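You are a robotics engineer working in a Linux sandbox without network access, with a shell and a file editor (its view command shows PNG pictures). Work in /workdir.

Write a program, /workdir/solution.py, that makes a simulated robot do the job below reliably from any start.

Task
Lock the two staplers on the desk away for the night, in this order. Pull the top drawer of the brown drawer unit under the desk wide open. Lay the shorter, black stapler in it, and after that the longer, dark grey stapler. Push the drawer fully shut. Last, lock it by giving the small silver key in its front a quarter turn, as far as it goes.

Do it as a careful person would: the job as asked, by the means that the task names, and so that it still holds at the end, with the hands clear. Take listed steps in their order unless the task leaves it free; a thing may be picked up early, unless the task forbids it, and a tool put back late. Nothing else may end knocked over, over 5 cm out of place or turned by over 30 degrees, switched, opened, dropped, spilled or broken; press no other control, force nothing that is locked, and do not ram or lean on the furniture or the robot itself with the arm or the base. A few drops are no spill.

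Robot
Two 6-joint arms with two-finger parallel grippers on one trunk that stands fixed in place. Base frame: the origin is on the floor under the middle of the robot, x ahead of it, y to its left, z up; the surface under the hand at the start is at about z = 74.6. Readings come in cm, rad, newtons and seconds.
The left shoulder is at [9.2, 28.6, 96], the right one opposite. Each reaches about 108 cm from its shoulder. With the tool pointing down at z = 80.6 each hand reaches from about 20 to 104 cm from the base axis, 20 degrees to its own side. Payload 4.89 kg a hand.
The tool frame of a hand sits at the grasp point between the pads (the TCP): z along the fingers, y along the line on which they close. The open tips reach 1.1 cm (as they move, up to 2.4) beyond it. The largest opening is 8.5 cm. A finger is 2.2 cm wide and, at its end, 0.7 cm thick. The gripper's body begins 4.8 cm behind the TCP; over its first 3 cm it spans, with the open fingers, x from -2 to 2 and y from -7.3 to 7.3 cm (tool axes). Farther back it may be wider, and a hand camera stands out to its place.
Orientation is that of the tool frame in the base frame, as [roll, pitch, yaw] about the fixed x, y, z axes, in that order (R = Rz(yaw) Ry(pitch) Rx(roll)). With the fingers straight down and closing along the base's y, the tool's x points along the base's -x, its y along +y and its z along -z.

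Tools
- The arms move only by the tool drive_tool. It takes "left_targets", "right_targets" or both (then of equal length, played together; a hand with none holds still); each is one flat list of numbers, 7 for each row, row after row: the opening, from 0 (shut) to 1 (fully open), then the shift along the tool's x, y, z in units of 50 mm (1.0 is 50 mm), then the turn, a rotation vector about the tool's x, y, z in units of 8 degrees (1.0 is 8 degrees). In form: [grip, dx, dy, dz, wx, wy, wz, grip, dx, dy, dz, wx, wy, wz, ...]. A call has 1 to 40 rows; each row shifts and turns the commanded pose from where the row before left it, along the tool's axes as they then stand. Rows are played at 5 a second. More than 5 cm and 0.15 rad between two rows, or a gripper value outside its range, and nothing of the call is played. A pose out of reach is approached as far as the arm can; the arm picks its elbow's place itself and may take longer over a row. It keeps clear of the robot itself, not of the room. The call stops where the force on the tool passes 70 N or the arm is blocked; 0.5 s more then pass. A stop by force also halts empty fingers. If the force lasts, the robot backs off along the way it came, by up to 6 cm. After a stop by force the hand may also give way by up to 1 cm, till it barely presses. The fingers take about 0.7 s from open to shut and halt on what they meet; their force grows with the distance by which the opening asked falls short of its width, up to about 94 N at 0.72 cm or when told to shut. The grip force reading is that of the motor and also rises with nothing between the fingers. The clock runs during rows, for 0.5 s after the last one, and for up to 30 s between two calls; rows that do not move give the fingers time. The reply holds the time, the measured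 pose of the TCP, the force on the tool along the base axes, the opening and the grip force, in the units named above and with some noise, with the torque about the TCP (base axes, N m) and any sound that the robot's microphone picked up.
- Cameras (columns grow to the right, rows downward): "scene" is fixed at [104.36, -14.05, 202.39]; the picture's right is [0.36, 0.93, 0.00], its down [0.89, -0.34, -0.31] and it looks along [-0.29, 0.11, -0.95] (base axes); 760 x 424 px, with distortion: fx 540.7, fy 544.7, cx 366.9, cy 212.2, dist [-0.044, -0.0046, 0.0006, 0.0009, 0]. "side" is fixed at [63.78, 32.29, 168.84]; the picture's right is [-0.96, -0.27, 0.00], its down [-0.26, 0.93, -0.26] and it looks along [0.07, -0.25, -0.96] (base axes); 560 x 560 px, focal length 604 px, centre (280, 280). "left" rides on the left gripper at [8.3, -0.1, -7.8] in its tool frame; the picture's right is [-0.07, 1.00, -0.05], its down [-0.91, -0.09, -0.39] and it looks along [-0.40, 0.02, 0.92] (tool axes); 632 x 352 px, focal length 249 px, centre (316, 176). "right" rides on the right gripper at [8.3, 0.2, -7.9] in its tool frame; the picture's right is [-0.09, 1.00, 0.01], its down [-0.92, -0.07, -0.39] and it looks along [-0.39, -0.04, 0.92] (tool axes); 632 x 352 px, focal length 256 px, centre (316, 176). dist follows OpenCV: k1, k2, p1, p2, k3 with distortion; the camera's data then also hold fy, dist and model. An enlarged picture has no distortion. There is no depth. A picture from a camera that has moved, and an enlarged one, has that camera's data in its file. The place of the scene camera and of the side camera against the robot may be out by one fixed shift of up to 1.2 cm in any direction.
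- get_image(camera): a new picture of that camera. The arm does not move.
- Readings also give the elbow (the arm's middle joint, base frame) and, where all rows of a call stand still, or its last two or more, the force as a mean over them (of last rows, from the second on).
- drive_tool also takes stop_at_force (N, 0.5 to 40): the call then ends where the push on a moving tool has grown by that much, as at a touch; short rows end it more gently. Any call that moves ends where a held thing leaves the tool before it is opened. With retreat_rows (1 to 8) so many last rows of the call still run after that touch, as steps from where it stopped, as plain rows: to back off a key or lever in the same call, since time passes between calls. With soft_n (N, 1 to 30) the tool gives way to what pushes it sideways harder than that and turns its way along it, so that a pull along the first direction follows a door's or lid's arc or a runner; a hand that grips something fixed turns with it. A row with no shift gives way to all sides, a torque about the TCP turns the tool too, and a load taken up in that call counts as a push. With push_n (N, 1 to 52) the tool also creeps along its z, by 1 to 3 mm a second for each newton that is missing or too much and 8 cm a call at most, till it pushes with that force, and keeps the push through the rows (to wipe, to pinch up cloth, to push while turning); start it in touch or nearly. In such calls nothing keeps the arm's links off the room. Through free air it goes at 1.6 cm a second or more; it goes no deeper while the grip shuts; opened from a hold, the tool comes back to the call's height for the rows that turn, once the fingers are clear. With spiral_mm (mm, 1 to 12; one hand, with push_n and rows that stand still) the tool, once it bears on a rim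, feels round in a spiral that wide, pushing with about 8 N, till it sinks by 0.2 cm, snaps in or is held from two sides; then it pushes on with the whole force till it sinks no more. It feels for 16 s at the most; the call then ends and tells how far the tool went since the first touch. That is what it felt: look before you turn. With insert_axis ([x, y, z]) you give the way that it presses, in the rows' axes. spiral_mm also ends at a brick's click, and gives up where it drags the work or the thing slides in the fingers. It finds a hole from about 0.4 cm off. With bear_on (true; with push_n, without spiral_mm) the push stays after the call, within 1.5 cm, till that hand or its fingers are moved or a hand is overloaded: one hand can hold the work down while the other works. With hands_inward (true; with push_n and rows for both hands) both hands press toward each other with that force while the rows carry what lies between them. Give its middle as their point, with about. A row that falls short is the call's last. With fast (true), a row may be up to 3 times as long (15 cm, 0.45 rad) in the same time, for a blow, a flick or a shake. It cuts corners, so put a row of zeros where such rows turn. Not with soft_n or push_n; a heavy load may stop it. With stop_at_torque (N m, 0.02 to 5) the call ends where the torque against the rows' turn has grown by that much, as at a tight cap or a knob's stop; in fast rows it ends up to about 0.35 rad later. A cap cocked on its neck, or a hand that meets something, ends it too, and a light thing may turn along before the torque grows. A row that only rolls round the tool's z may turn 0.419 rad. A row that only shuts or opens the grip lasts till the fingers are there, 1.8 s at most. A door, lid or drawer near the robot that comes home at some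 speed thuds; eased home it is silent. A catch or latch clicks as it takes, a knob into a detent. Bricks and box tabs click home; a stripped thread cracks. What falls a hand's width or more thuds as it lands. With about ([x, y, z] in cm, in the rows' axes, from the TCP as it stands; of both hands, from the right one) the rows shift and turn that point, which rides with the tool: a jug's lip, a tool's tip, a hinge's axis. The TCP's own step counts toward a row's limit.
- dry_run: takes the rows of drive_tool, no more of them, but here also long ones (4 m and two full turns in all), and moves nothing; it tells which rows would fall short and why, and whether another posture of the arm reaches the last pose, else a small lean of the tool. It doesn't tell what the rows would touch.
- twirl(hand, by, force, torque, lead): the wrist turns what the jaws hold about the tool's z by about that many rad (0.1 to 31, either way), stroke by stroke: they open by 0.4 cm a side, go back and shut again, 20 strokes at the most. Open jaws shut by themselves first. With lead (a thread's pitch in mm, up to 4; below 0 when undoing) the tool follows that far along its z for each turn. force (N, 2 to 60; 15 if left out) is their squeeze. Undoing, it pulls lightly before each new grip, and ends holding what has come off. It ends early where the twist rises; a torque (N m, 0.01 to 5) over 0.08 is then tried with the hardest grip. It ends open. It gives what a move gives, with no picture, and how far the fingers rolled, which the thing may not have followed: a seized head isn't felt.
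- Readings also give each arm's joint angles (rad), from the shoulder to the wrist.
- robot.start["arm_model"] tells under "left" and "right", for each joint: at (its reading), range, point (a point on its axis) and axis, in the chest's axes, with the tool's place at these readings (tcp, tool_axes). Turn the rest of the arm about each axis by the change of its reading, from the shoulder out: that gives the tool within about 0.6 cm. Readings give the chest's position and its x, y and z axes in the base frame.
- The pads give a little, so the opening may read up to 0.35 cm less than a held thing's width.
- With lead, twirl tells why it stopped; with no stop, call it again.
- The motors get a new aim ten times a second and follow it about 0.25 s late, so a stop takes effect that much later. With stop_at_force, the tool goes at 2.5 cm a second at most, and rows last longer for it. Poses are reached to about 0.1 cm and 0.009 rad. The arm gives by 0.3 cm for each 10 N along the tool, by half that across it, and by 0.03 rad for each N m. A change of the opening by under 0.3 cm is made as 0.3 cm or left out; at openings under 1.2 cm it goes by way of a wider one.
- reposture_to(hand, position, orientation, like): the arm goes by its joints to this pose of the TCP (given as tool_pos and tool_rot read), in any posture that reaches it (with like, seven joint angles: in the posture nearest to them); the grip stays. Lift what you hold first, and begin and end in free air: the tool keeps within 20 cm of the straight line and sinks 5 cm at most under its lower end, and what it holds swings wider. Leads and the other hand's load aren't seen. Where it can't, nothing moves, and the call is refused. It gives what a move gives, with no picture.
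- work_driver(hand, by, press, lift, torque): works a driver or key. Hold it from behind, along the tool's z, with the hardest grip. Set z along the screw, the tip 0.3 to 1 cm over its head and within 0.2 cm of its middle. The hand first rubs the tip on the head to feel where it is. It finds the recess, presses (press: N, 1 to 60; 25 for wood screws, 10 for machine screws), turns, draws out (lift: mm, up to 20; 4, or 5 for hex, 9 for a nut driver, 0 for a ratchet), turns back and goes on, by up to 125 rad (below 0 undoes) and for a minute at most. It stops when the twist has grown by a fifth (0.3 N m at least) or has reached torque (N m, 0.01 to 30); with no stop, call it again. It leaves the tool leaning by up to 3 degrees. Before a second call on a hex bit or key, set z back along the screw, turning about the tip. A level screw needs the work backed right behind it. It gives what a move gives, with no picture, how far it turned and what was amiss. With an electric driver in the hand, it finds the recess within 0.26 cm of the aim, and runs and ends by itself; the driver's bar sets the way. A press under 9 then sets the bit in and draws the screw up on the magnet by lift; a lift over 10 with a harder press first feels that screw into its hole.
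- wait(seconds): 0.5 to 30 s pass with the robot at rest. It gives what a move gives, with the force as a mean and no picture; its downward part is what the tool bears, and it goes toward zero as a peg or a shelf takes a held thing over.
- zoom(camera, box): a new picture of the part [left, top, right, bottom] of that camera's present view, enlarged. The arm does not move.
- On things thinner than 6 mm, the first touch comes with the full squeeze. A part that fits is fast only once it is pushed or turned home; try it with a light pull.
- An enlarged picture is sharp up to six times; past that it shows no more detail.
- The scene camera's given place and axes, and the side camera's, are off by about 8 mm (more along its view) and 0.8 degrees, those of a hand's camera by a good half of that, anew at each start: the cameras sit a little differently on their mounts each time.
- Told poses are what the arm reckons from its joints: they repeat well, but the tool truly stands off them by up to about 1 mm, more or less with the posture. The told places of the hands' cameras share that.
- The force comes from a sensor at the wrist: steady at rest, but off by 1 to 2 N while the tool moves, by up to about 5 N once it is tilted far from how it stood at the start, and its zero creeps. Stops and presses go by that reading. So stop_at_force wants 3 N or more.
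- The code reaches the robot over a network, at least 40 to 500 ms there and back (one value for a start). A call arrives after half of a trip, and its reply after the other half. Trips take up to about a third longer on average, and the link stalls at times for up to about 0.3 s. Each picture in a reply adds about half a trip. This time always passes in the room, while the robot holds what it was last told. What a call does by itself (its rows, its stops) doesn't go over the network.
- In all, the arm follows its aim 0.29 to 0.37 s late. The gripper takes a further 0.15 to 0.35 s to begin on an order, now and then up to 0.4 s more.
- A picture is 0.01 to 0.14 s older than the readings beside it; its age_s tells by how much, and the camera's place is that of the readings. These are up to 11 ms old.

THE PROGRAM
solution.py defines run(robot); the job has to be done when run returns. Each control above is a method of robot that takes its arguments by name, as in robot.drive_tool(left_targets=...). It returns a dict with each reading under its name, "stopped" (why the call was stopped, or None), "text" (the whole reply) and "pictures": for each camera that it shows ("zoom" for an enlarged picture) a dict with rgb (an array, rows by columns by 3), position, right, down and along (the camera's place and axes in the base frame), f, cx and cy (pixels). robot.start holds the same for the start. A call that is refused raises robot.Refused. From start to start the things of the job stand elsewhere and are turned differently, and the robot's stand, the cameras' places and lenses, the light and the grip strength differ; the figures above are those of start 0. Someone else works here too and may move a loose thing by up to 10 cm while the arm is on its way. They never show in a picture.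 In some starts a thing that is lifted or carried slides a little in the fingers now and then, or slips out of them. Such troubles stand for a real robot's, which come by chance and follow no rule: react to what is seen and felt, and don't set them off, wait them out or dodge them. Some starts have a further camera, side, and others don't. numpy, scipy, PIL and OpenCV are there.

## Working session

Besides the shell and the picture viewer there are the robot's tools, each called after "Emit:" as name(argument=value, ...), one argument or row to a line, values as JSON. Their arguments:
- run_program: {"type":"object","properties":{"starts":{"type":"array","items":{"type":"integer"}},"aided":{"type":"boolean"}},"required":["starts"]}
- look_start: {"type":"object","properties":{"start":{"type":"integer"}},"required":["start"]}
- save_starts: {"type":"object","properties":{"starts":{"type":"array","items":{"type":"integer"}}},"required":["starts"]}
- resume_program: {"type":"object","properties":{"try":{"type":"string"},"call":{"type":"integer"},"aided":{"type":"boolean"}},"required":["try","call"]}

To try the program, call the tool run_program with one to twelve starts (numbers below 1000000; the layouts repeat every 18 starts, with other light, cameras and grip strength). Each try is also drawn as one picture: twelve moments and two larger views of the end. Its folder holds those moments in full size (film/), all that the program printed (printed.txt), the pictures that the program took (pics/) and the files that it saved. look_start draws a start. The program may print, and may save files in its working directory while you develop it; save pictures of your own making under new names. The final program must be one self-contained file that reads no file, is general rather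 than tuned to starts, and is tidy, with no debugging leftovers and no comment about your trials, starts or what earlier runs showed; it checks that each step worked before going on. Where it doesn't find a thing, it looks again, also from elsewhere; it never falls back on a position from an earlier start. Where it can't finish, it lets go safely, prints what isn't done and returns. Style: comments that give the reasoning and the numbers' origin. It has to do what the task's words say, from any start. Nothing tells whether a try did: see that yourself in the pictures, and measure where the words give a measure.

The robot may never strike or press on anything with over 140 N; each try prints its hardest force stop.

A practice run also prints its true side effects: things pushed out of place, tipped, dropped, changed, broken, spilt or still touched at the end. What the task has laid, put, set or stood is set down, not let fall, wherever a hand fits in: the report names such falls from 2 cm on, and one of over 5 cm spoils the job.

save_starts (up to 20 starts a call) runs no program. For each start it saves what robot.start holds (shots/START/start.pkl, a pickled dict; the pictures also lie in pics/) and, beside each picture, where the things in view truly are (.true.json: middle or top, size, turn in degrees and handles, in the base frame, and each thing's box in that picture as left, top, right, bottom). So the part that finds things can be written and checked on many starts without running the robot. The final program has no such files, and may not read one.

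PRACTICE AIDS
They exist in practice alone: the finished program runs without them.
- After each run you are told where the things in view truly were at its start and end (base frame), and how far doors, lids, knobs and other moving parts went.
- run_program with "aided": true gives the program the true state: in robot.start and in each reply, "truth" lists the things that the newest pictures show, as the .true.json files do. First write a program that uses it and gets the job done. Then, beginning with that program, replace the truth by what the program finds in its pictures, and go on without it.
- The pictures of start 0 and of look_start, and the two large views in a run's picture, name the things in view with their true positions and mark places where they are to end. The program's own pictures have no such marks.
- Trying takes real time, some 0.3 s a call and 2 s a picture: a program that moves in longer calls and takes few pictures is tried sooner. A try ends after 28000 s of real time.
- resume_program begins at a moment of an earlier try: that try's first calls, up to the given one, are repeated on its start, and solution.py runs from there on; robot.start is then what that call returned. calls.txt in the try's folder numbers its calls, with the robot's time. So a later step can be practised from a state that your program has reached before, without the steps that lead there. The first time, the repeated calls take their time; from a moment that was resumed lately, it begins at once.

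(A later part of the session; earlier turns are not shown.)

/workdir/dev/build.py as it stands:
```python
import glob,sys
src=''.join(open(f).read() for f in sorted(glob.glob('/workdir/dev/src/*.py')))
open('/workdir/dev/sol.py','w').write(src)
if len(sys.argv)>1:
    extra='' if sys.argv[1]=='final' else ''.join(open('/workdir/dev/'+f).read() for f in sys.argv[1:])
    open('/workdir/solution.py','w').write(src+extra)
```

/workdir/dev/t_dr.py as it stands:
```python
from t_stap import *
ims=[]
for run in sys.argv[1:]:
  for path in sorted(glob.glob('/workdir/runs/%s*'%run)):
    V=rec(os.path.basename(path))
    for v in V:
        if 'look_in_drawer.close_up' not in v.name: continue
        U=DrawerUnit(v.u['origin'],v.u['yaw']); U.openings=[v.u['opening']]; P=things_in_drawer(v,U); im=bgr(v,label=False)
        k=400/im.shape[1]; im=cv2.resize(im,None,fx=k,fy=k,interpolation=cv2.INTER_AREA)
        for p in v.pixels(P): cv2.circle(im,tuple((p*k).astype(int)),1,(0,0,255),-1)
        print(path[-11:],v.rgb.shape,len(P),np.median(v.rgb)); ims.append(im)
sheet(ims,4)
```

Emit:
run_program(
  starts=[6,11,3,12,9,17],
  aided=true,
)

```text
start 6: the program ran to its end; ended at 293 s after 115 calls; force stops 0; side effects: none; picture: runs/020_start6/film.png
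truly, at the start (base frame, cm): top drawer middle [118.1, 6.9, 49.1], slid to 0.0 (shut 0.0, open 35.0); black stapler middle [90.5, -13.1, 76.0], turned -89.0 degrees; grey stapler middle [59.1, -34.9, 76.0], turned 121.0 degrees; drawer key middle [95.3, 8.5, 57.3], turned to 0.0 degrees (shut 0.0, open 90.0); grey stapler lever middle [58.4, -35.3, 78.8], turned to -0.0 degrees (shut 0.0, open 10.0); grey stapler release button middle [65.1, -31.3, 75.9], slid to -0.0 (shut 0.0, open 0.3); black stapler release button middle [84.5, -13.2, 75.9], slid to -0.0 (shut 0.0, open 0.3); black stapler magazine middle [90.2, -13.1, 77.6], turned to 0.0 degrees (shut 0.0, open 8.0); black stapler lever middle [91.0, -13.1, 78.6], turned to -0.0 degrees (shut 0.0, open 12.0); black stapler tray middle [91.7, -13.1, 77.1], slid to 0.02 (shut 0.0, open 8.2)
truly, at the end (base frame, cm): top drawer middle [118.1, 6.9, 49.1], slid to 0.0 (shut 0.0, open 35.0); black stapler middle [117.7, 6.3, 48.0], turned 178.0 degrees; drawer key middle [95.3, 8.5, 57.3], turned to 90.0 degrees (shut 0.0, open 90.0); letter scale tare button middle [33.6, -93.4, 76.3], slid to -0.0 (shut 0.0, open 0.2); binder clip middle [27.1, -99.0, 75.2], turned -116.0 degrees; letter scale middle [43.5, -95.8, 75.3], turned -136.0 degrees; pen middle [19.9, -105.9, 74.9], turned -128.0 degrees; marker pen middle [21.2, -110.2, 75.3], turned -140.0 degrees; delivery note middle [57.6, -81.7, 74.4], its own corners [[54.6, -69.2, 74.4], [44.8, -80.3, 74.4], [60.6, -94.2, 74.4], [70.4, -83.1, 74.4]], 100% lying open
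truly, parts that move: top drawer slides from 0 (shut) to 350 (open) mm: 0 at the start, 0 to 350 on the way, 0 at the end; drawer key turns from 0 (shut) to 90 (open) degrees: 0 at the start, 0 to 90 on the way, 90 at the end; grey stapler lever turns from 0 (shut) to 10 (open) degrees: -0 at the start, -0 to -0 on the way, -0 at the end; grey stapler release button slides from 0 (shut) to 3 (open) mm: -0 at the start, -0 to -0 on the way, -0 at the end; black stapler release button slides from 0 (shut) to 3 (open) mm: -0 at the start, -0 to -0 on the way, -0 at the end; black stapler magazine turns from 0 (shut) to 8 (open) degrees: 0 at the start, 0 to 0 on the way, 0 at the end; black stapler lever turns from 0 (shut) to 12 (open) degrees: -0 at the start, -0 to -0 on the way, -0 at the end; black stapler tray slides from 0 (shut) to 82 (open) mm: 0.2 at the start, 0.2 to 0.2 on the way, 0.2 at the end
black stapler left to [14.2  0.  -8.7] 134 gap inf [30]
grey stapler right to [-19.   50.   19.3] 4 gap 55.8 []
grey stapler left to [ 7.8 -5.2 -8.7] 0 gap 0.1 [45, 12, 5]
Done: both staplers lie in the top drawer, which is shut and locked.

start 11: the program ran to its end; ended at 287 s after 130 calls; force stops 0; side effects: none; picture: runs/020_start11/film.png
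truly, at the start (base frame, cm): top drawer middle [105.4, 6.8, 48.9], slid to 0.0 (shut 0.0, open 35.0); black stapler middle [84.1, -44.7, 75.9], turned 163.0 degrees; grey stapler middle [49.2, -48.2, 75.9], turned -24.0 degrees; drawer key middle [82.6, 8.0, 57.2], turned to 0.0 degrees (shut 0.0, open 90.0); grey stapler lever middle [49.6, -47.5, 78.7], turned to -0.0 degrees (shut 0.0, open 10.0); grey stapler tray middle [49.7, -47.2, 77.0], slid to 0.02 (shut 0.0, open 8.2); grey stapler magazine middle [49.1, -48.5, 77.4], turned to 0.0 degrees (shut 0.0, open 6.0)
truly, at the end (base frame, cm): top drawer middle [105.4, 6.8, 48.9], slid to -0.0 (shut 0.0, open 35.0); black stapler middle [105.4, 7.4, 47.9], turned -169.0 degrees; grey stapler middle [111.0, 5.5, 47.9], turned 15.0 degrees; drawer key middle [82.6, 8.0, 57.1], turned to 90.0 degrees (shut 0.0, open 90.0); letter scale tare button middle [22.4, -94.8, 76.2], slid to -0.0 (shut 0.0, open 0.2); binder clip middle [16.0, -100.5, 75.1], turned -116.0 degrees; letter scale middle [32.4, -97.1, 75.2], turned -136.0 degrees; pen middle [8.9, -107.5, 74.8], turned -128.0 degrees; delivery note middle [46.3, -82.7, 74.3], its own corners [[43.1, -70.3, 74.3], [33.5, -81.5, 74.3], [49.4, -95.2, 74.3], [59.1, -83.9, 74.3]], 100% lying open; marker pen middle [10.3, -111.7, 75.2], turned -140.0 degrees; crumpled paper ball middle [30.4, -113.0, 76.2], turned -136.0 degrees; lock bar middle [83.3, 4.3, 36.6], slid to 0.47 (shut 0.0, open 0.6)
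truly, parts that move: top drawer slides from 0 (shut) to 350 (open) mm: 0 at the start, 0 to 350 on the way, -0 at the end; drawer key turns from 0 (shut) to 90 (open) degrees: 0 at the start, 0 to 90 on the way, 90 at the end; grey stapler lever turns from 0 (shut) to 10 (open) degrees: -0 at the start, -0 to 0.1 on the way, -0 at the end; grey stapler tray slides from 0 (shut) to 82 (open) mm: 0.2 at the start, 0.2 to 0.2 on the way, 0.2 at the end; grey stapler magazine turns from 0 (shut) to 6 (open) degrees: 0 at the start, 0 to 0 on the way, 0 at the end; middle drawer slides from 0 (shut) to 350 (open) mm: 0 at the start, 0 to 0 on the way, 0 at the end; black stapler lever turns from 0 (shut) to 12 (open) degrees: -0 at the start, -0 to 0.9 on the way, -0 at the end; black stapler magazine turns from 0 (shut) to 8 (open) degrees: 0 at the start, 0 to 0.6 on the way, 0 at the end
black stapler right to [-19.   50.   19.3] -3 gap inf []
black stapler left to [15.  -1.  -8.7] -33 gap inf [45, 11, 2]
grey stapler left to [ 9.9 -3.9 -8.7] -30 gap 0.2 [72, 11, 2]
Done: both staplers lie in the top drawer, which is shut and locked.

start 3: the program ran to its end; ended at 55 s after 32 calls; force stops 0; side effects: none; picture: runs/020_start3/film.png
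truly, at the start (base frame, cm): top drawer middle [105.5, 11.2, 50.2], slid to 0.0 (shut 0.0, open 35.0); black stapler middle [51.8, -30.9, 77.1], turned 103.0 degrees; grey stapler middle [44.3, -52.8, 77.1], turned -36.0 degrees; drawer key middle [82.7, 11.8, 58.4], turned to 0.0 degrees (shut 0.0, open 90.0); black stapler lever middle [51.3, -31.0, 79.7], turned to -0.0 degrees (shut 0.0, open 12.0); black stapler magazine middle [52.1, -30.8, 78.7], turned to 0.0 degrees (shut 0.0, open 8.0); black stapler tray middle [50.7, -31.2, 78.2], slid to 0.02 (shut 0.0, open 8.2); grey stapler lever middle [44.7, -52.1, 79.9], turned to -0.0 degrees (shut 0.0, open 10.0)
truly, at the end (base frame, cm): top drawer middle [80.3, 35.5, 50.2], slid to 35.0 (shut 0.0, open 35.0); black stapler middle [51.8, -30.9, 77.1], turned 103.0 degrees; top desk drawer top [81.3, 34.5, 47.5], turned -134.0 degrees; grey stapler middle [44.3, -52.8, 77.1], turned -36.0 degrees; drawer key middle [57.5, 36.2, 58.4], turned to 0.0 degrees (shut 0.0, open 90.0); black stapler lever middle [51.3, -31.0, 79.7], turned to -0.0 degrees (shut 0.0, open 12.0); black stapler magazine middle [52.1, -30.8, 78.7], turned to 0.0 degrees (shut 0.0, open 8.0); black stapler tray middle [50.7, -31.2, 78.2], slid to 0.02 (shut 0.0, open 8.2); grey stapler lever middle [44.7, -52.1, 79.9], turned to -0.0 degrees (shut 0.0, open 10.0); grey stapler tray middle [44.9, -51.8, 78.2], slid to 0.02 (shut 0.0, open 8.2); grey stapler magazine middle [44.1, -53.0, 78.7], turned to 0.0 degrees (shut 0.0, open 6.0); letter scale tare button middle [25.0, -92.5, 77.4], slid to -0.0 (shut 0.0, open 0.2); binder clip middle [18.9, -98.3, 76.4], turned -114.0 degrees; letter scale middle [35.0, -94.5, 76.4], turned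 -134.0 degrees; invoice bottom sheet middle [75.2, -51.8, 75.5], its own corners [[71.9, -39.4, 75.5], [62.4, -50.8, 75.5], [78.6, -64.2, 75.5], [88.0, -52.8, 75.5]], 100% lying open; invoice top sheet middle [75.7, -51.7, 75.5], its own corners [[72.7, -39.3, 75.5], [62.9, -50.4, 75.5], [78.8, -64.2, 75.5], [88.5, -53.1, 75.5]], 100% lying open
truly, parts that move: top drawer slides from 0 (shut) to 350 (open) mm: 0 at the start, 0 to 350 on the way, 350 at the end; drawer key turns from 0 (shut) to 90 (open) degrees: 0 at the start, 0 to 0 on the way, 0 at the end; black stapler lever turns from 0 (shut) to 12 (open) degrees: -0 at the start, -0 to -0 on the way, -0 at the end; black stapler magazine turns from 0 (shut) to 8 (open) degrees: 0 at the start, 0 to 0 on the way, 0 at the end; black stapler tray slides from 0 (shut) to 82 (open) mm: 0.2 at the start, 0.2 to 0.2 on the way, 0.2 at the end; grey stapler lever turns from 0 (shut) to 10 (open) degrees: -0 at the start, -0 to -0 on the way, -0 at the end; grey stapler magazine turns from 0 (shut) to 6 (open) degrees: 0 at the start, 0 to 0 on the way, 0 at the end; middle drawer slides from 0 (shut) to 350 (open) mm: 0 at the start, 0 to 0 on the way, 0 at the end
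Trying to lay in the black stapler: the right arm finds no free way.
Trying to lay in the black stapler: the right arm finds no free way.
Trying to lay in the black stapler: the right arm finds no free way.
Not done: lay in the black stapler; lay in the grey stapler; push the drawer shut; lock it; draw the hand back.

start 12: the program ran to its end; ended at 260 s after 110 calls; force stops 1, the hardest at 70 N; side effects: none; picture: runs/020_start12/film.png
truly, at the start (base frame, cm): top drawer middle [111.8, 15.6, 49.8], slid to 0.0 (shut 0.0, open 35.0); black stapler middle [95.2, -12.4, 76.8], turned 35.0 degrees; grey stapler middle [53.9, -43.9, 76.8], turned 11.0 degrees; drawer key middle [89.0, 15.0, 58.1], turned to 0.0 degrees (shut 0.0, open 90.0); grey stapler lever middle [53.7, -43.1, 79.5], turned to -0.0 degrees (shut 0.0, open 10.0); grey stapler tray middle [53.7, -42.7, 77.8], slid to 0.02 (shut 0.0, open 8.2); black stapler lever middle [94.9, -12.1, 79.3], turned to -0.0 degrees (shut 0.0, open 12.0); black stapler tray middle [94.5, -11.5, 77.8], slid to 0.02 (shut 0.0, open 8.2); black stapler magazine middle [95.4, -12.7, 78.3], turned to 0.0 degrees (shut 0.0, open 8.0)
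truly, at the end (base frame, cm): top drawer middle [111.8, 15.6, 49.8], slid to 0.01 (shut 0.0, open 35.0); black stapler middle [111.4, 14.6, 48.8], turned -23.0 degrees; grey stapler middle [118.0, 9.6, 48.8], turned 138.0 degrees; drawer key middle [88.9, 15.0, 58.0], turned to 90.0 degrees (shut 0.0, open 90.0); letter scale tare button middle [37.2, -92.3, 77.1], slid to -0.0 (shut 0.0, open 0.2); binder clip middle [31.3, -98.4, 76.0], turned -111.0 degrees; letter scale middle [47.3, -93.7, 76.1], turned -131.0 degrees; pen middle [24.8, -106.0, 75.7], turned -123.0 degrees; marker pen middle [26.5, -110.1, 76.1], turned -135.0 degrees; delivery note middle [60.0, -78.3, 75.2], its own corners [[55.9, -66.1, 75.2], [47.2, -78.1, 75.2], [64.2, -90.5, 75.2], [72.9, -78.5, 75.2]], 100% lying open; lock bar middle [90.0, 11.4, 37.4], slid to 0.47 (shut 0.0, open 0.6)
truly, parts that move: top drawer slides from 0 (shut) to 350 (open) mm: 0 at the start, 0 to 350 on the way, 0.1 at the end; drawer key turns from 0 (shut) to 90 (open) degrees: 0 at the start, 0 to 90 on the way, 90 at the end; grey stapler lever turns from 0 (shut) to 10 (open) degrees: -0 at the start, -0 to 0.1 on the way, -0 at the end; grey stapler tray slides from 0 (shut) to 82 (open) mm: 0.2 at the start, 0.2 to 0.2 on the way, 0.2 at the end; black stapler lever turns from 0 (shut) to 12 (open) degrees: -0 at the start, -0 to 0.3 on the way, -0 at the end; black stapler tray slides from 0 (shut) to 82 (open) mm: 0.2 at the start, 0.2 to 0.2 on the way, 0.2 at the end; black stapler magazine turns from 0 (shut) to 8 (open) degrees: 0 at the start, 0 to 0 on the way, 0 at the end; middle drawer slides from 0 (shut) to 350 (open) mm: 0 at the start, 0 to 0 on the way, 0 at the end
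black stapler left to [14.4  0.9 -8.7] -74 gap inf [12, 2]
grey stapler left to [ 5.9  0.  -8.7] 90 gap 3.4 [13, 6]
Done: both staplers lie in the top drawer, which is shut and locked.

start 9: the program ran to its end; ended at 203 s after 112 calls; force stops 0; side effects: none; picture: runs/020_start9/film.png
truly, at the start (base frame, cm): top drawer middle [76.3, 80.5, 49.9], slid to 0.0 (shut 0.0, open 35.0); black stapler middle [73.1, 50.2, 76.8], turned -9.0 degrees; grey stapler middle [63.4, 13.2, 76.8], turned -142.0 degrees; drawer key middle [58.7, 65.9, 58.1], turned to 0.0 degrees (shut 0.0, open 90.0); grey stapler lever middle [63.9, 12.6, 79.6], turned to -0.0 degrees (shut 0.0, open 10.0); grey stapler release button middle [59.1, 18.7, 76.8], slid to -0.0 (shut 0.0, open 0.3); black stapler lever middle [73.2, 50.6, 79.4], turned to -0.0 degrees (shut 0.0, open 12.0); black stapler magazine middle [73.0, 49.9, 78.4], turned to 0.0 degrees (shut 0.0, open 8.0); black stapler tray middle [73.3, 51.3, 77.9], slid to 0.02 (shut 0.0, open 8.2); black stapler release button middle [72.1, 44.3, 76.8], slid to -0.0 (shut 0.0, open 0.3)
truly, at the end (base frame, cm): top drawer middle [76.2, 80.5, 49.9], slid to 0.02 (shut 0.0, open 35.0); black stapler middle [74.7, 75.7, 48.8], turned -79.0 degrees; grey stapler middle [75.8, 84.7, 48.8], turned -92.0 degrees; drawer key middle [58.7, 65.8, 58.1], turned to 90.0 degrees (shut 0.0, open 90.0); lock bar middle [61.7, 63.6, 37.5], slid to 0.47 (shut 0.0, open 0.6); black stapler lever middle [72.9, 73.7, 48.8], turned to -0.0 degrees (shut 0.0, open 12.0); black stapler tray middle [73.1, 75.4, 48.8], slid to 0.01 (shut 0.0, open 8.2); black stapler magazine middle [74.1, 74.2, 48.8], turned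 to 0.0 degrees (shut 0.0, open 8.0); grey stapler release button middle [68.8, 84.9, 48.8], slid to -0.0 (shut 0.0, open 0.3); grey stapler lever middle [76.6, 84.7, 51.6], turned to -0.0 degrees (shut 0.0, open 10.0); middle drawer middle [76.3, 80.5, 34.9], slid to 0.0 (shut 0.0, open 35.0)
truly, parts that move: top drawer slides from 0 (shut) to 350 (open) mm: 0 at the start, 0 to 350 on the way, 0.2 at the end; drawer key turns from 0 (shut) to 90 (open) degrees: 0 at the start, 0 to 90 on the way, 90 at the end; grey stapler lever turns from 0 (shut) to 10 (open) degrees: -0 at the start, -0 to -0 on the way, -0 at the end; grey stapler release button slides from 0 (shut) to 3 (open) mm: -0 at the start, -0 to -0 on the way, -0 at the end; black stapler lever turns from 0 (shut) to 12 (open) degrees: -0 at the start, -0 to -0 on the way, -0 at the end; black stapler magazine turns from 0 (shut) to 8 (open) degrees: 0 at the start, 0 to 0 on the way, 0 at the end; black stapler tray slides from 0 (shut) to 82 (open) mm: 0.2 at the start, 0.1 to 0.2 on the way, 0.1 at the end; black stapler release button slides from 0 (shut) to 3 (open) mm: -0 at the start, -0 to -0 on the way, -0 at the end
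black stapler left to [14.  -0.7 -8.7] -16 gap inf [23, 11, 2]
The black stapler has slipped out of the fingers: looking for it.
grey stapler left to [14.9 -5.  -8.7] -180 gap 3.9 [60, 11, 2]
The grey stapler has slipped out of the fingers: looking for it.
Done: both staplers lie in the top drawer, which is shut and locked.

start 17: the program ran to its end; ended at 323 s after 160 calls; force stops 0; side effects: none; picture: runs/020_start17/film.png
truly, at the start (base frame, cm): top drawer middle [113.7, 25.2, 50.2], slid to 0.0 (shut 0.0, open 35.0); black stapler middle [68.7, -33.1, 77.2], turned -35.0 degrees; grey stapler middle [62.4, -46.4, 77.2], turned 141.0 degrees; drawer key middle [90.9, 23.5, 58.5], turned to 0.0 degrees (shut 0.0, open 90.0); black stapler lever middle [69.0, -32.8, 79.7], turned to -0.0 degrees (shut 0.0, open 12.0); black stapler tray middle [69.4, -32.2, 78.2], slid to 0.02 (shut 0.0, open 8.2); black stapler magazine middle [68.5, -33.4, 78.7], turned to 0.0 degrees (shut 0.0, open 8.0); grey stapler release button middle [66.8, -40.9, 77.1], slid to -0.0 (shut 0.0, open 0.3); grey stapler magazine middle [62.7, -46.1, 78.7], turned to 0.0 degrees (shut 0.0, open 6.0); grey stapler lever middle [62.0, -47.0, 79.9], turned to -0.0 degrees (shut 0.0, open 10.0)
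truly, at the end (base frame, cm): top drawer middle [113.7, 25.2, 50.2], slid to 0.0 (shut 0.0, open 35.0); black stapler middle [111.1, 24.4, 49.2], turned 145.0 degrees; drawer key middle [90.9, 23.5, 58.4], turned to 90.0 degrees (shut 0.0, open 90.0); letter scale tare button middle [44.5, -86.2, 77.5], slid to -0.0 (shut 0.0, open 0.2); binder clip middle [38.9, -92.7, 76.4], turned -108.0 degrees; letter scale middle [54.7, -87.2, 76.5], turned -128.0 degrees; pen middle [32.8, -100.5, 76.0], turned -120.0 degrees; marker pen middle [34.7, -104.6, 76.5], turned -132.0 degrees; delivery note middle [66.6, -71.1, 75.6], its own corners [[61.9, -59.2, 75.6], [53.8, -71.6, 75.6], [71.4, -83.1, 75.6], [79.5, -70.7, 75.6]], 100% lying open; black stapler lever middle [110.8, 24.1, 51.7], turned to -0.0 degrees (shut 0.0, open 12.0)
truly, parts that move: top drawer slides from 0 (shut) to 350 (open) mm: 0 at the start, 0 to 350 on the way, 0 at the end; drawer key turns from 0 (shut) to 90 (open) degrees: 0 at the start, 0 to 90 on the way, 90 at the end; black stapler lever turns from 0 (shut) to 12 (open) degrees: -0 at the start, -0 to 5.8 on the way, -0 at the end; black stapler tray slides from 0 (shut) to 82 (open) mm: 0.2 at the start, 0 to 0.2 on the way, 0.2 at the end; black stapler magazine turns from 0 (shut) to 8 (open) degrees: 0 at the start, 0 to 5.8 on the way, 0 at the end; grey stapler release button slides from 0 (shut) to 3 (open) mm: -0 at the start, -0 to -0 on the way, -0 at the end; grey stapler magazine turns from 0 (shut) to 6 (open) degrees: 0 at the start, 0 to 2.1 on the way, 0 at the end; grey stapler lever turns from 0 (shut) to 10 (open) degrees: -0 at the start, -0 to 2.1 on the way, -0 at the end
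black stapler right to [-19.   50.   19.3] 2 gap inf []
black stapler left to [16.1  1.7 -8.7] -87 gap inf [29]
The black stapler has slid in the fingers: putting it down to grip it afresh.
The black stapler has slipped out of the fingers: looking for it.
black stapler left to [16.1  1.7 -8.7] 93 gap inf [14]
grey stapler right to [-19.   50.   19.3] 2 gap 55.4 []
The grey stapler has slipped out of the fingers: looking for it.
grey stapler left to [ 5.9 -1.3 -8.7] 120 gap 3.1 [14]
Done: both staplers lie in the top drawer, which is shut and locked.
```

```bash
cd /workdir/dev; python3 build.py final; python3 t_dr.py 019; grep -h set_down ../runs/019*/log.txt | cut -c1-190
```

```text
Traceback (most recent call last):
  File "/workdir/dev/t_dr.py", line 12, in <module>
    sheet(ims,4)
    ~~~~~^^^^^^^
  File "/workdir/dev/common.py", line 48, in sheet
    H=max(i.shape[0] for i in ims);W=max(i.shape[1] for i in ims)
ValueError: max() iterable argument is empty
grep: ../runs/019*/log.txt: No such file or directory
```

View /workdir/dev/sheet.png

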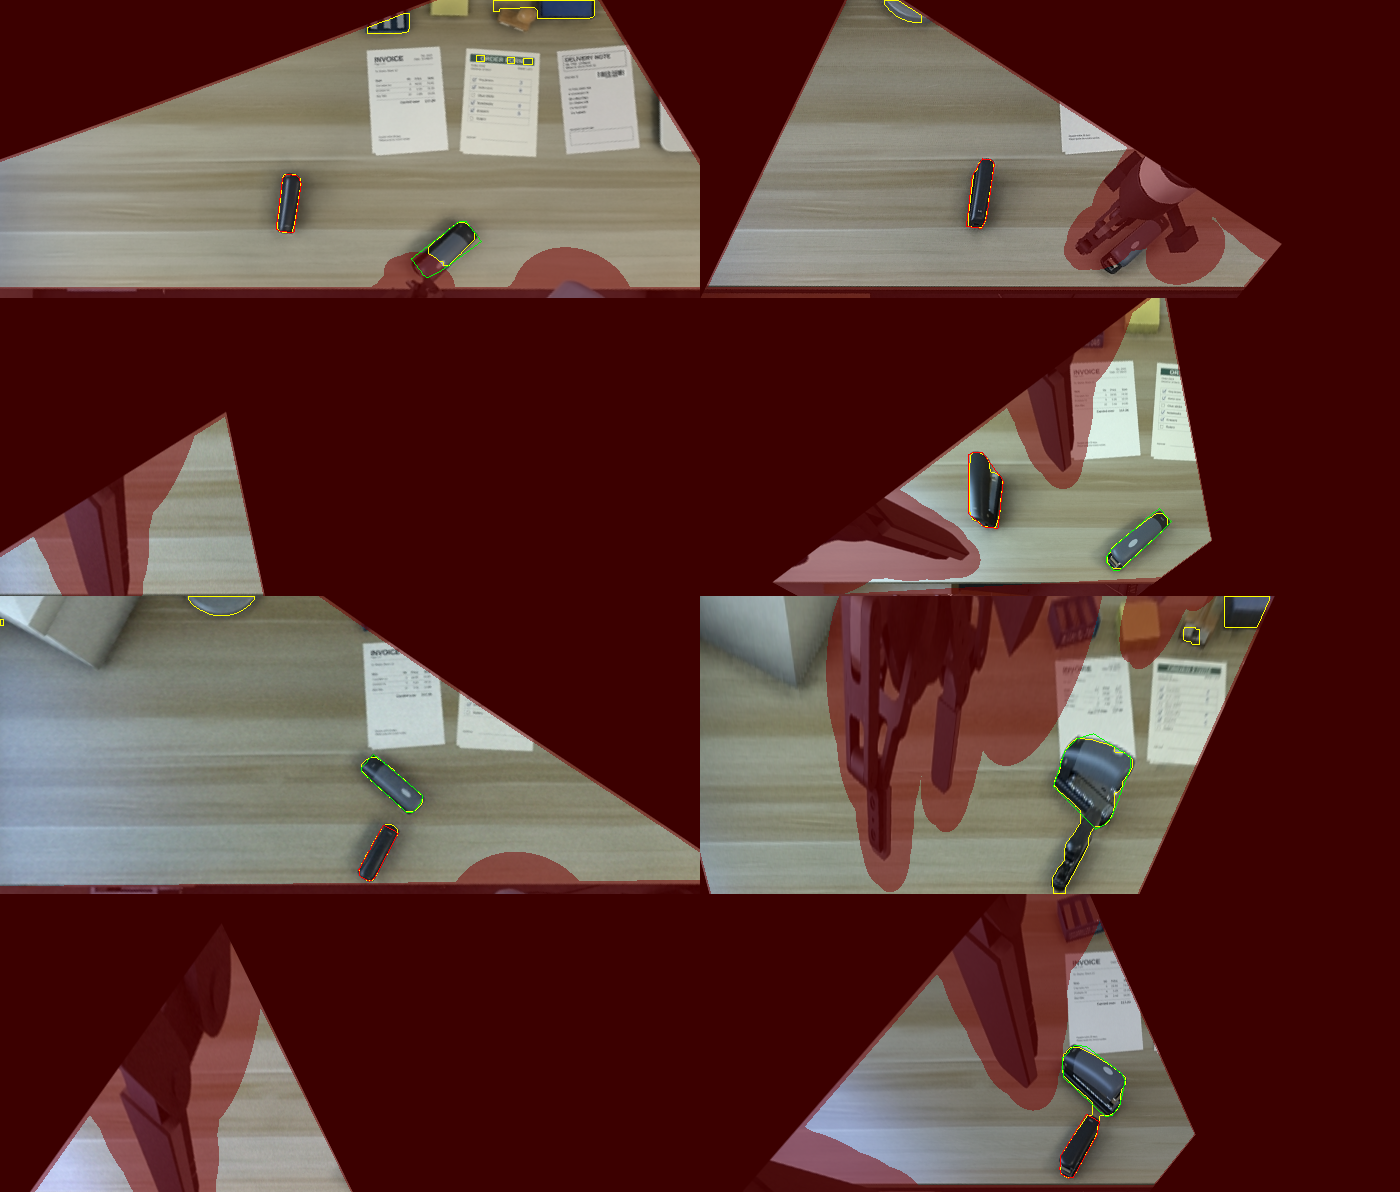

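```bash
cd /workdir/dev; python3 t_dr.py 020; echo; grep -h "set_down\|carry" ../runs/020_start12/log.txt | cut -c1-330; echo; tail -32 ../runs/020_start3/log.txt | cut -c1-220; head -24 ../runs/020_start3/log.txt | cut -c1-220; for s in 6 11 17; do echo == $s; grep -h "set_down" ../runs/020_start$s/log.txt | cut -c1-200 | tail -12; done
```

```text
020_start11 (352, 632, 3) 73 54.0
020_start11 (352, 632, 3) 166 61.0
020_start12 (352, 632, 3) 67 52.0
020_start12 (352, 632, 3) 176 60.0
020_start17 (352, 632, 3) 58 55.0
020_start17 (352, 632, 3) 174 55.0
/020_start6 (352, 632, 3) 68 62.0
/020_start6 (352, 632, 3) 161 55.0
/020_start9 (352, 632, 3) 78 65.0
/020_start9 (352, 632, 3) 77 70.0
/020_start9 (352, 632, 3) 185 72.0
/020_start9 (352, 632, 3) 185 67.0

90.2 _stow2.stow._carry2.carry l 2 p [-24.6   31.04  27.15] F [-1.2  0.7 -3. ] M [-0.12 -0.05  0.01] w 3.32  stops so far: 1, the hardest at 70 N
91.2 _stow2.stow._carry2.carry l 1 p [-23.56  29.4   27.1 ] F [-1.7  1.5 -2.7] M [-0.19 -0.11  0.1 ] w 3.32  stops so far: 1, the hardest at 70 N
94.7 _stow2.stow._carry2.carry l 13 p [-10.11   7.03  27.19] F [-0.9  1.7 -4.3] M [-0.07  0.08  0.  ] w 3.32  stops so far: 1, the hardest at 70 N
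98.6 _stow2.stow._carry2.carry l 15 p [14.87 -1.1  27.14] F [-1.6  1.1 -4.3] M [ 0.02  0.02 -0.08] w 3.32  stops so far: 1, the hardest at 70 N
102.1 _stow2.stow._carry2.carry.set_down.move l 13 p [14.76 -1.17  2.14] F [-1.4  1.4 -3.6] M [-0.06 -0.02 -0.06] w 3.32  stops so far: 1, the hardest at 70 N
109.5 _stow2.stow._carry2.carry.set_down.move l 37 p [14.91 -1.19 -3.88] F [-0.5  1.2 -2.4] M [-0.06 -0.01 -0.04] w 3.28 stopped in row 33 (left hand): the force on the tool changed by as much as was asked; the commanded pose now l stops so far: 1, the hardest at 70 N
111.2 _stow2.stow._carry2.carry.set_down.grip l 1 p [14.91 -1.19 -3.89] F [-1.4  0.8 -2.4] M [ 0.03 -0.   -0.08] w 5.64  stops so far: 1, the hardest at 70 N
115.0 _stow2.stow._carry2.carry.set_down.reach.move l 15 p [15.08 -1.18 31.29] F [-0.6  0.8 -3.5] M [ 0.09  0.16 -0.06] w 5.64  stops so far: 1, the hardest at 70 N
138.7 _stow2.stow._carry2.carry l 2 p [-16.99  83.38  26.25] F [-0.8  1.4 -4.6] M [-0.01  0.07 -0.05] w 3.88  stops so far: 1, the hardest at 70 N
141.3 _stow2.stow._carry2.carry l 9 p [-16.34  64.57  26.34] F [-1.   1.1 -3.4] M [-0.11  0.02  0.  ] w 3.88  stops so far: 1, the hardest at 70 N
144.8 _stow2.stow._carry2.carry l 13 p [-14.09  37.29  26.31] F [-0.6  0.7 -1.8] M [-0.1  -0.07  0.04] w 3.88  stops so far: 1, the hardest at 70 N
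148.3 _stow2.stow._carry2.carry l 13 p [-11.06  10.99  26.3 ] F [-0.1  0.1  0.1] M [ 0.09 -0.03  0.  ] w 3.88  stops so far: 1, the hardest at 70 N
151.7 _stow2.stow._carry2.carry l 12 p [ 5.89 -1.95 26.32] F [ 0.1 -0.1 -0.5] M [ 0.08 -0.05 -0.02] w 3.88  stops so far: 1, the hardest at 70 N
155.2 _stow2.stow._carry2.carry.set_down.move l 13 p [ 5.8  -2.03  1.4 ] F [ 0.3 -0.4  0.4] M [ 0.17  0.03 -0.01] w 3.88  stops so far: 1, the hardest at 70 N
162.7 _stow2.stow._carry2.carry.set_down.move l 37 p [ 5.8  -2.04 -4.66] F [ 0.5 -0.5  2.9] M [ 0.3   0.02 -0.07] w 3.88 stopped in row 34 (left hand): the force on the tool changed by as much as was asked; the commanded pose now l stops so far: 1, the hardest at 70 N
164.4 _stow2.stow._carry2.carry.set_down.grip l 1 p [ 5.81 -2.03 -4.66] F [ 0.5 -0.4  2.4] M [ 0.21  0.03 -0.03] w 6.36  stops so far: 1, the hardest at 70 N
168.3 _stow2.stow._carry2.carry.set_down.reach.move l 15 p [ 5.75 -1.99 31.27] F [0.5 0.  1.1] M [ 0.09  0.02 -0.06] w 6.36  stops so far: 1, the hardest at 70 N

   pic 8 survey._look2.look.desk_map side
   seen black 0.91 [-13.94  69.77] 54 err [1.79 4.15] -3; grey  0.88 [-24.23  91.49] -78 err [-4.95 -2.11] 4;
10.2 survey.park.overhead.go.travel r 25 p [-24.5  124.97  45.38] F [-0.5 -0.5 -1.4] M [ 0.07 -0.07  0.  ] w 8.53 
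13.2 open.go.travel l 11 p [22.18  2.97 21.99] F [-0.8  0.   0.5] M [-0.02 -0.11  0.02] w 8.53 
   pic 9 open.look left
   fit [90.28 24.61 55.41] 135.97 size 1.005 ls [ 0.   -0.22  0.12] mount [0.28 0.03 0.23] [ 0.21  0.24 -0.07] open [0.08] agree [0.98 0.99 1.  ] lockerr [-0.36  0.19 -0.63] trueopen 0.0
15.4 open.holding_handle.grip l 1 p [22.16  3.34 23.17] F [-0.8  0.2  0.4] M [-0.02 -0.09  0.02] w 3.05 
19.4 open.holding_handle.go.travel l 16 p [11.45 -0.01  6.51] F [-1.8 -1.   0.8] M [ 0.03 -0.18 -0.06] w 3.05 
   pic 10 open.holding_handle.look left
   fit [90.49 25.02 56.04] 135.90 size 1.006 ls [ 0.   -0.13  0.1 ] mount [ 0.53  0.44 -0.44] [0.18 0.41 0.05] open [0.05] agree [0.95 0.98 0.  ] lockerr [-0.23 -0.13 -0.02] trueopen 0.0
21.4 open.holding_handle.reach.move l 4 p [3.98 0.02 2.34] F [-1.8 -0.3  0. ] M [ 0.01 -0.06 -0.01] w 3.05 
   pic 11 open.holding_handle.look left
   fit [90.36 25.12 56.22] 135.96 size 1.003 ls [ 0.   -0.09  0.06] mount [ 0.37  0.54 -0.47] [0.24 0.57 0.06] open [0.] agree [0.96 1.   0.  ] lockerr [-0.12 -0.14  0.12] trueopen 0.0
24.2 open.holding_handle.move l 9 p [ 0.99 -0.03  0.51] F [-1.3 -0.5  0.4] M [ 0.03 -0.08 -0.01] w 3.05 
26.4 open.holding_handle.grip l 4 p [ 1.03 -0.02  0.46] F [-0.9 -0.2  0.5] M [ 0.03 -0.23  0.36] w 1.51 
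28.9 open.slide.move l 9 p [ 3.36 -0.02  0.45] F [-4.5 -1.8 -0.3] M [-0.08  0.5  -0.41] w 1.51 
33.6 open.slide.move l 20 p [33.08  0.01  0.47] F [-4.6  2.1 -0.8] M [-0.05  0.14  0.54] w 1.49 
36.8 open.slide.move l 14 p [36.07 -0.02  0.47] F [-3.1  0.6  0.1] M [ 0.06 -0.   -0.11] w 1.49 stopped in row 13 (left hand): the force on the tool changed by as much as was asked; the commanded pose now l
38.1 open.holding_handle.grip l 1 p [36.06 -0.03  0.48] F [-2.3 -0.6  0. ] M [-0.   -0.11 -0.04] w 3.05 
39.8 open.holding_handle.reach.move l 5 p [39.99 -0.07  2.7 ] F [-1.4 -0.3 -0.2] M [-0.02 -0.02  0.02] w 3.05 
   pic 12 open.holding_handle.look left
   fit [90.35 25.12 56.23] 136.00 size 1.003 ls [ 0.   -0.09  0.06] mount [ 0.35  0.55 -0.5 ] [0.24 0.58 0.06] open [-0.01 34.92] agree [0.   0.83 0.  ] lockerr [-0.21 -0.15  0.13] trueopen 35.0
41.2 _stow2.stow.aim.plan.park.overhead.go.travel r 1 p [-23.94 124.94  45.27] F [ 0.6  0.4 -0.3] M [-0.06  0.08  0.01] w 8.53 
43.1 _stow2.stow.aim.grip l 1 p [39.95 -0.09  2.68] F [-1.4 -0.5 -0.2] M [-0.01 -0.02 -0.01] w 8.53 
47.4 _stow2.stow.aim.go.travel l 17 p [ 17.66 -17.78  39.94] F [-1.5  0.1  0.6] M [-0.02 -0.16  0.12] w 8.53 
53.6 _stow2.stow.aim.go.travel l 27 p [-12.51  71.79  35.14] F [-1.3 -0.   0.4] M [-0.02 -0.2   0.04] w 8.53 
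   pic 13 _stow2.stow.aim._look2.look.desk_map scene
   pic 14 _stow2.stow.aim._look2.look.desk_map side
   seen black 0.91 [-14.43  71.12] 54 err [1.62 4.92] -3; grey  0.75 [-23.79  92.65] -78 old err [-4.95 -2.11] 4;
   pic 15 _stow2.stow.aim._look2.look.desk_map left
   seen black 0.90 [-11.19  67.18] 58 err [0.09 0.05] 1; grey  0.75 [-23.79  92.65] -78 old err [-4.95 -2.11] 4;
cpu 17.379565874
   pic 0 find scene
   pic 1 find right
   pic 2 find left
   pic 3 find side
   pic 4 find left
   fit [89.96 24.18 56.55] 135.49 size 1.000 ls [-0.   -0.27  0.12] mount [-0.   -0.01  0.01] [-0.03  0.17  0.09] open [0.15] agree [0.92 0.99 0.92] lockerr [-0.23  0.63  0.5 ] trueopen 0.0
   pic 5 survey._look2.look.desk_map scene
   pic 6 survey._look2.look.desk_map right
   pic 7 survey._look2.look.desk_map left
   pic 8 survey._look2.look.desk_map side
   seen black 0.91 [-13.94  69.77] 54 err [1.79 4.15] -3; grey  0.88 [-24.23  91.49] -78 err [-4.95 -2.11] 4;
10.2 survey.park.overhead.go.travel r 25 p [-24.5  124.97  45.38] F [-0.5 -0.5 -1.4] M [ 0.07 -0.07  0.  ] w 8.53 
13.2 open.go.travel l 11 p [22.18  2.97 21.99] F [-0.8  0.   0.5] M [-0.02 -0.11  0.02] w 8.53 
   pic 9 open.look left
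   fit [90.28 24.61 55.41] 135.97 size 1.005 ls [ 0.   -0.22  0.12] mount [0.28 0.03 0.23] [ 0.21  0.24 -0.07] open [0.08] agree [0.98 0.99 1.  ] lockerr [-0.36  0.19 -0.63] trueopen 0.0
15.4 open.holding_handle.grip l 1 p [22.16  3.34 23.17] F [-0.8  0.2  0.4] M [-0.02 -0.09  0.02] w 3.05 
19.4 open.holding_handle.go.travel l 16 p [11.45 -0.01  6.51] F [-1.8 -1.   0.8] M [ 0.03 -0.18 -0.06] w 3.05 
   pic 10 open.holding_handle.look left
   fit [90.49 25.02 56.04] 135.90 size 1.006 ls [ 0.   -0.13  0.1 ] mount [ 0.53  0.44 -0.44] [0.18 0.41 0.05] open [0.05] agree [0.95 0.98 0.  ] lockerr [-0.23 -0.13 -0.02] trueopen 0.0
21.4 open.holding_handle.reach.move l 4 p [3.98 0.02 2.34] F [-1.8 -0.3  0. ] M [ 0.01 -0.06 -0.01] w 3.05 
   pic 11 open.holding_handle.look left
   fit [90.36 25.12 56.22] 135.96 size 1.003 ls [ 0.   -0.09  0.06] mount [ 0.37  0.54 -0.47] [0.24 0.57 0.06] open [0.] agree [0.96 1.   0.  ] lockerr [-0.12 -0.14  0.12] trueopen 0.0
24.2 open.holding_handle.move l 9 p [ 0.99 -0.03  0.51] F [-1.3 -0.5  0.4] M [ 0.03 -0.08 -0.01] w 3.05 
26.4 open.holding_handle.grip l 4 p [ 1.03 -0.02  0.46] F [-0.9 -0.2  0.5] M [ 0.03 -0.23  0.36] w 1.51 
== 6
92.0 _stow2.stow._carry2.carry.set_down.move l 13 p [15.66 -1.49  1.43] F [-0.4  0.1  1.1] M [-0.21 -0.19 -0.03] w 3.16 
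99.4 _stow2.stow._carry2.carry.set_down.move l 37 p [15.72 -1.5  -4.59] F [-0.6  0.7  2.9] M [-0.26 -0.26 -0.02] w 3.16 stopped in row 33 (left hand): the force on the tool changed by as much as was a
101.0 _stow2.stow._carry2.carry.set_down.grip l 1 p [15.73 -1.5  -4.6 ] F [-0.7 -0.   2.3] M [-0.16 -0.22 -0.04] w 5.64 
105.1 _stow2.stow._carry2.carry.set_down.reach.move l 15 p [15.69 -1.55 31.31] F [-1.2 -0.1  1.3] M [-0.09 -0.24 -0.08] w 5.64 
140.9 _stow2.stow._carry2.carry.set_down.move r 21 p [-18.95  50.04  23.1 ] F [ 0.6  0.1 -2.1] M [-0.03  0.13  0.  ] w 3.97 stopped in row 18 (right hand): the force on the tool changed by as much as 
142.9 _stow2.stow._carry2.carry.set_down.grip r 1 p [-18.96  50.04  23.11] F [ 0.8  0.2 -0.6] M [-0.04  0.15  0.01] w 6.45 
144.8 _stow2.stow._carry2.carry.set_down.reach.move r 4 p [-18.95  50.04  31.27] F [ 0.2 -0.6 -0.7] M [ 0.05  0.02 -0.01] w 6.45 
183.9 _stow2.stow._carry2.carry.set_down.move l 13 p [ 9.69 -5.15  1.39] F [-0.6 -0.2  0.6] M [-0.01 -0.28 -0.01] w 3.91 
191.4 _stow2.stow._carry2.carry.set_down.move l 37 p [ 9.81 -5.11 -4.68] F [-0.4  0.2  0.3] M [-0.06 -0.23  0.01] w 3.91 stopped in row 33 (left hand): the force on the tool changed by as much as was 
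193.4 _stow2.stow._carry2.carry.set_down.grip l 1 p [ 9.79 -5.1  -4.65] F [-1.1  0.5  1.5] M [-0.09 -0.24  0.05] w 6.39 
197.4 _stow2.stow._carry2.carry.set_down.reach.move l 15 p [ 9.75 -5.09 31.27] F [-0.5 -0.1  1.1] M [-0.03 -0.13 -0.03] w 6.39 
== 11
90.8 _stow2.stow._carry2.carry.set_down.move r 22 p [-18.99  50.02  23.26] F [-0.4 -0.1 -0.8] M [ 0.02 -0.04  0.02] w 3.2 stopped in row 18 (right hand): the force on the tool changed by as much as wa
92.1 _stow2.stow._carry2.carry.set_down.grip r 1 p [-19.    50.01  23.25] F [ 0.1 -0.2  0.3] M [ 0.04 -0.01  0.01] w 5.68 
93.6 _stow2.stow._carry2.carry.set_down.reach.move r 4 p [-19.01  50.04  31.32] F [ 0.1 -0.1 -0.2] M [ 0.01 -0.01  0.  ] w 5.68 
131.9 _stow2.stow._carry2.carry.set_down.move l 13 p [14.76 -1.09  1.26] F [-0.3 -0.1 -1.1] M [ 0.06 -0.06  0.  ] w 3.17 
139.3 _stow2.stow._carry2.carry.set_down.move l 37 p [14.96 -1.25 -4.76] F [-0.8 -0.3  0.8] M [ 0.21 -0.03  0.  ] w 3.17 stopped in row 34 (left hand): the force on the tool changed by as much as was 
140.6 _stow2.stow._carry2.carry.set_down.grip l 1 p [14.96 -1.24 -4.75] F [-0.7 -0.3  0.1] M [ 0.04 -0.13  0.01] w 5.68 
144.3 _stow2.stow._carry2.carry.set_down.reach.move l 15 p [15.05 -1.15 31.33] F [-0.4 -0.2 -1.1] M [ 0.06 -0.06 -0.01] w 5.68 
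193.8 _stow2.stow._carry2.carry.set_down.move l 13 p [11.43 -4.9   1.27] F [-0.9 -0.6 -2.3] M [ 0.11 -0.16 -0.05] w 3.97 
200.7 _stow2.stow._carry2.carry.set_down.move l 36 p [11.49 -4.97 -4.55] F [-1.3 -0.9 -2.2] M [ 0.12 -0.22 -0.07] w 3.97 stopped in row 32 (left hand): the force on the tool changed by as much as was 
202.0 _stow2.stow._carry2.carry.set_down.grip l 1 p [11.49 -4.98 -4.54] F [-1.5 -0.8 -0.3] M [ 0.11 -0.2  -0.08] w 6.4 
205.7 _stow2.stow._carry2.carry.set_down.reach.move l 15 p [11.64 -5.   31.32] F [-1.1 -0.7 -1.3] M [ 0.17 -0.11 -0.08] w 6.4 
== 17
119.9 _stow2.stow._carry2.carry.set_down.grip l 1 p [-13.32  40.16  25.98] F [0.3 0.6 0.2] M [-0.07  0.05  0.02] w 5.71 
121.2 _stow2.stow._carry2.carry.set_down.reach.move l 3 p [-13.38  40.24  31.17] F [ 0.3  0.5 -0.2] M [-0.04  0.03  0.  ] w 5.71 
151.7 _stow2.stow._carry2.carry.set_down.move l 13 p [15.98  1.65  1.07] F [ 0.3 -0.  -0.8] M [0.03 0.03 0.  ] w 3.15 
158.5 _stow2.stow._carry2.carry.set_down.move l 36 p [15.88  1.64 -4.61] F [0.4 0.1 1. ] M [-0.06 -0.02  0.04] w 3.15 stopped in row 31 (left hand): the force on the tool changed by as much as was ask
160.0 _stow2.stow._carry2.carry.set_down.grip l 1 p [15.94  1.69 -4.64] F [-0.1 -0.4  0.2] M [0.1 0.  0. ] w 5.67 
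163.8 _stow2.stow._carry2.carry.set_down.reach.move l 15 p [16.09  1.61 31.36] F [ 0.2 -0.4  0.1] M [0.08 0.03 0.01] w 5.67 
191.9 _stow2.stow._carry2.carry.set_down.grip r 1 p [-19.52  50.77  26.74] F [0.3 0.1 0.3] M [-0.03  0.05 -0.02] w 6.4 
193.1 _stow2.stow._carry2.carry.set_down.reach.move r 2 p [-19.53  50.76  31.27] F [-0.   0.5 -0.4] M [-0.07  0.01 -0.04] w 6.4 
231.4 _stow2.stow._carry2.carry.set_down.move l 13 p [ 8.71 -6.12  0.74] F [0.4 0.4 1.2] M [ 0.01 -0.01  0.01] w 4.37 
238.4 _stow2.stow._carry2.carry.set_down.move l 37 p [ 8.82 -6.27 -5.39] F [0.1 0.1 0.3] M [ 0.03 -0.    0.03] w 4.37 stopped in row 32 (left hand): the force on the tool changed by as much as was ask
240.0 _stow2.stow._carry2.carry.set_down.grip l 1 p [ 8.74 -6.22 -5.41] F [0.5 0.4 0.3] M [-0.04  0.04  0.02] w 6.4 
243.7 _stow2.stow._carry2.carry.set_down.reach.move l 15 p [ 8.8  -6.11 31.29] F [ 0.1  0.1 -0.6] M [ 0.03  0.02 -0.01] w 6.4 
```

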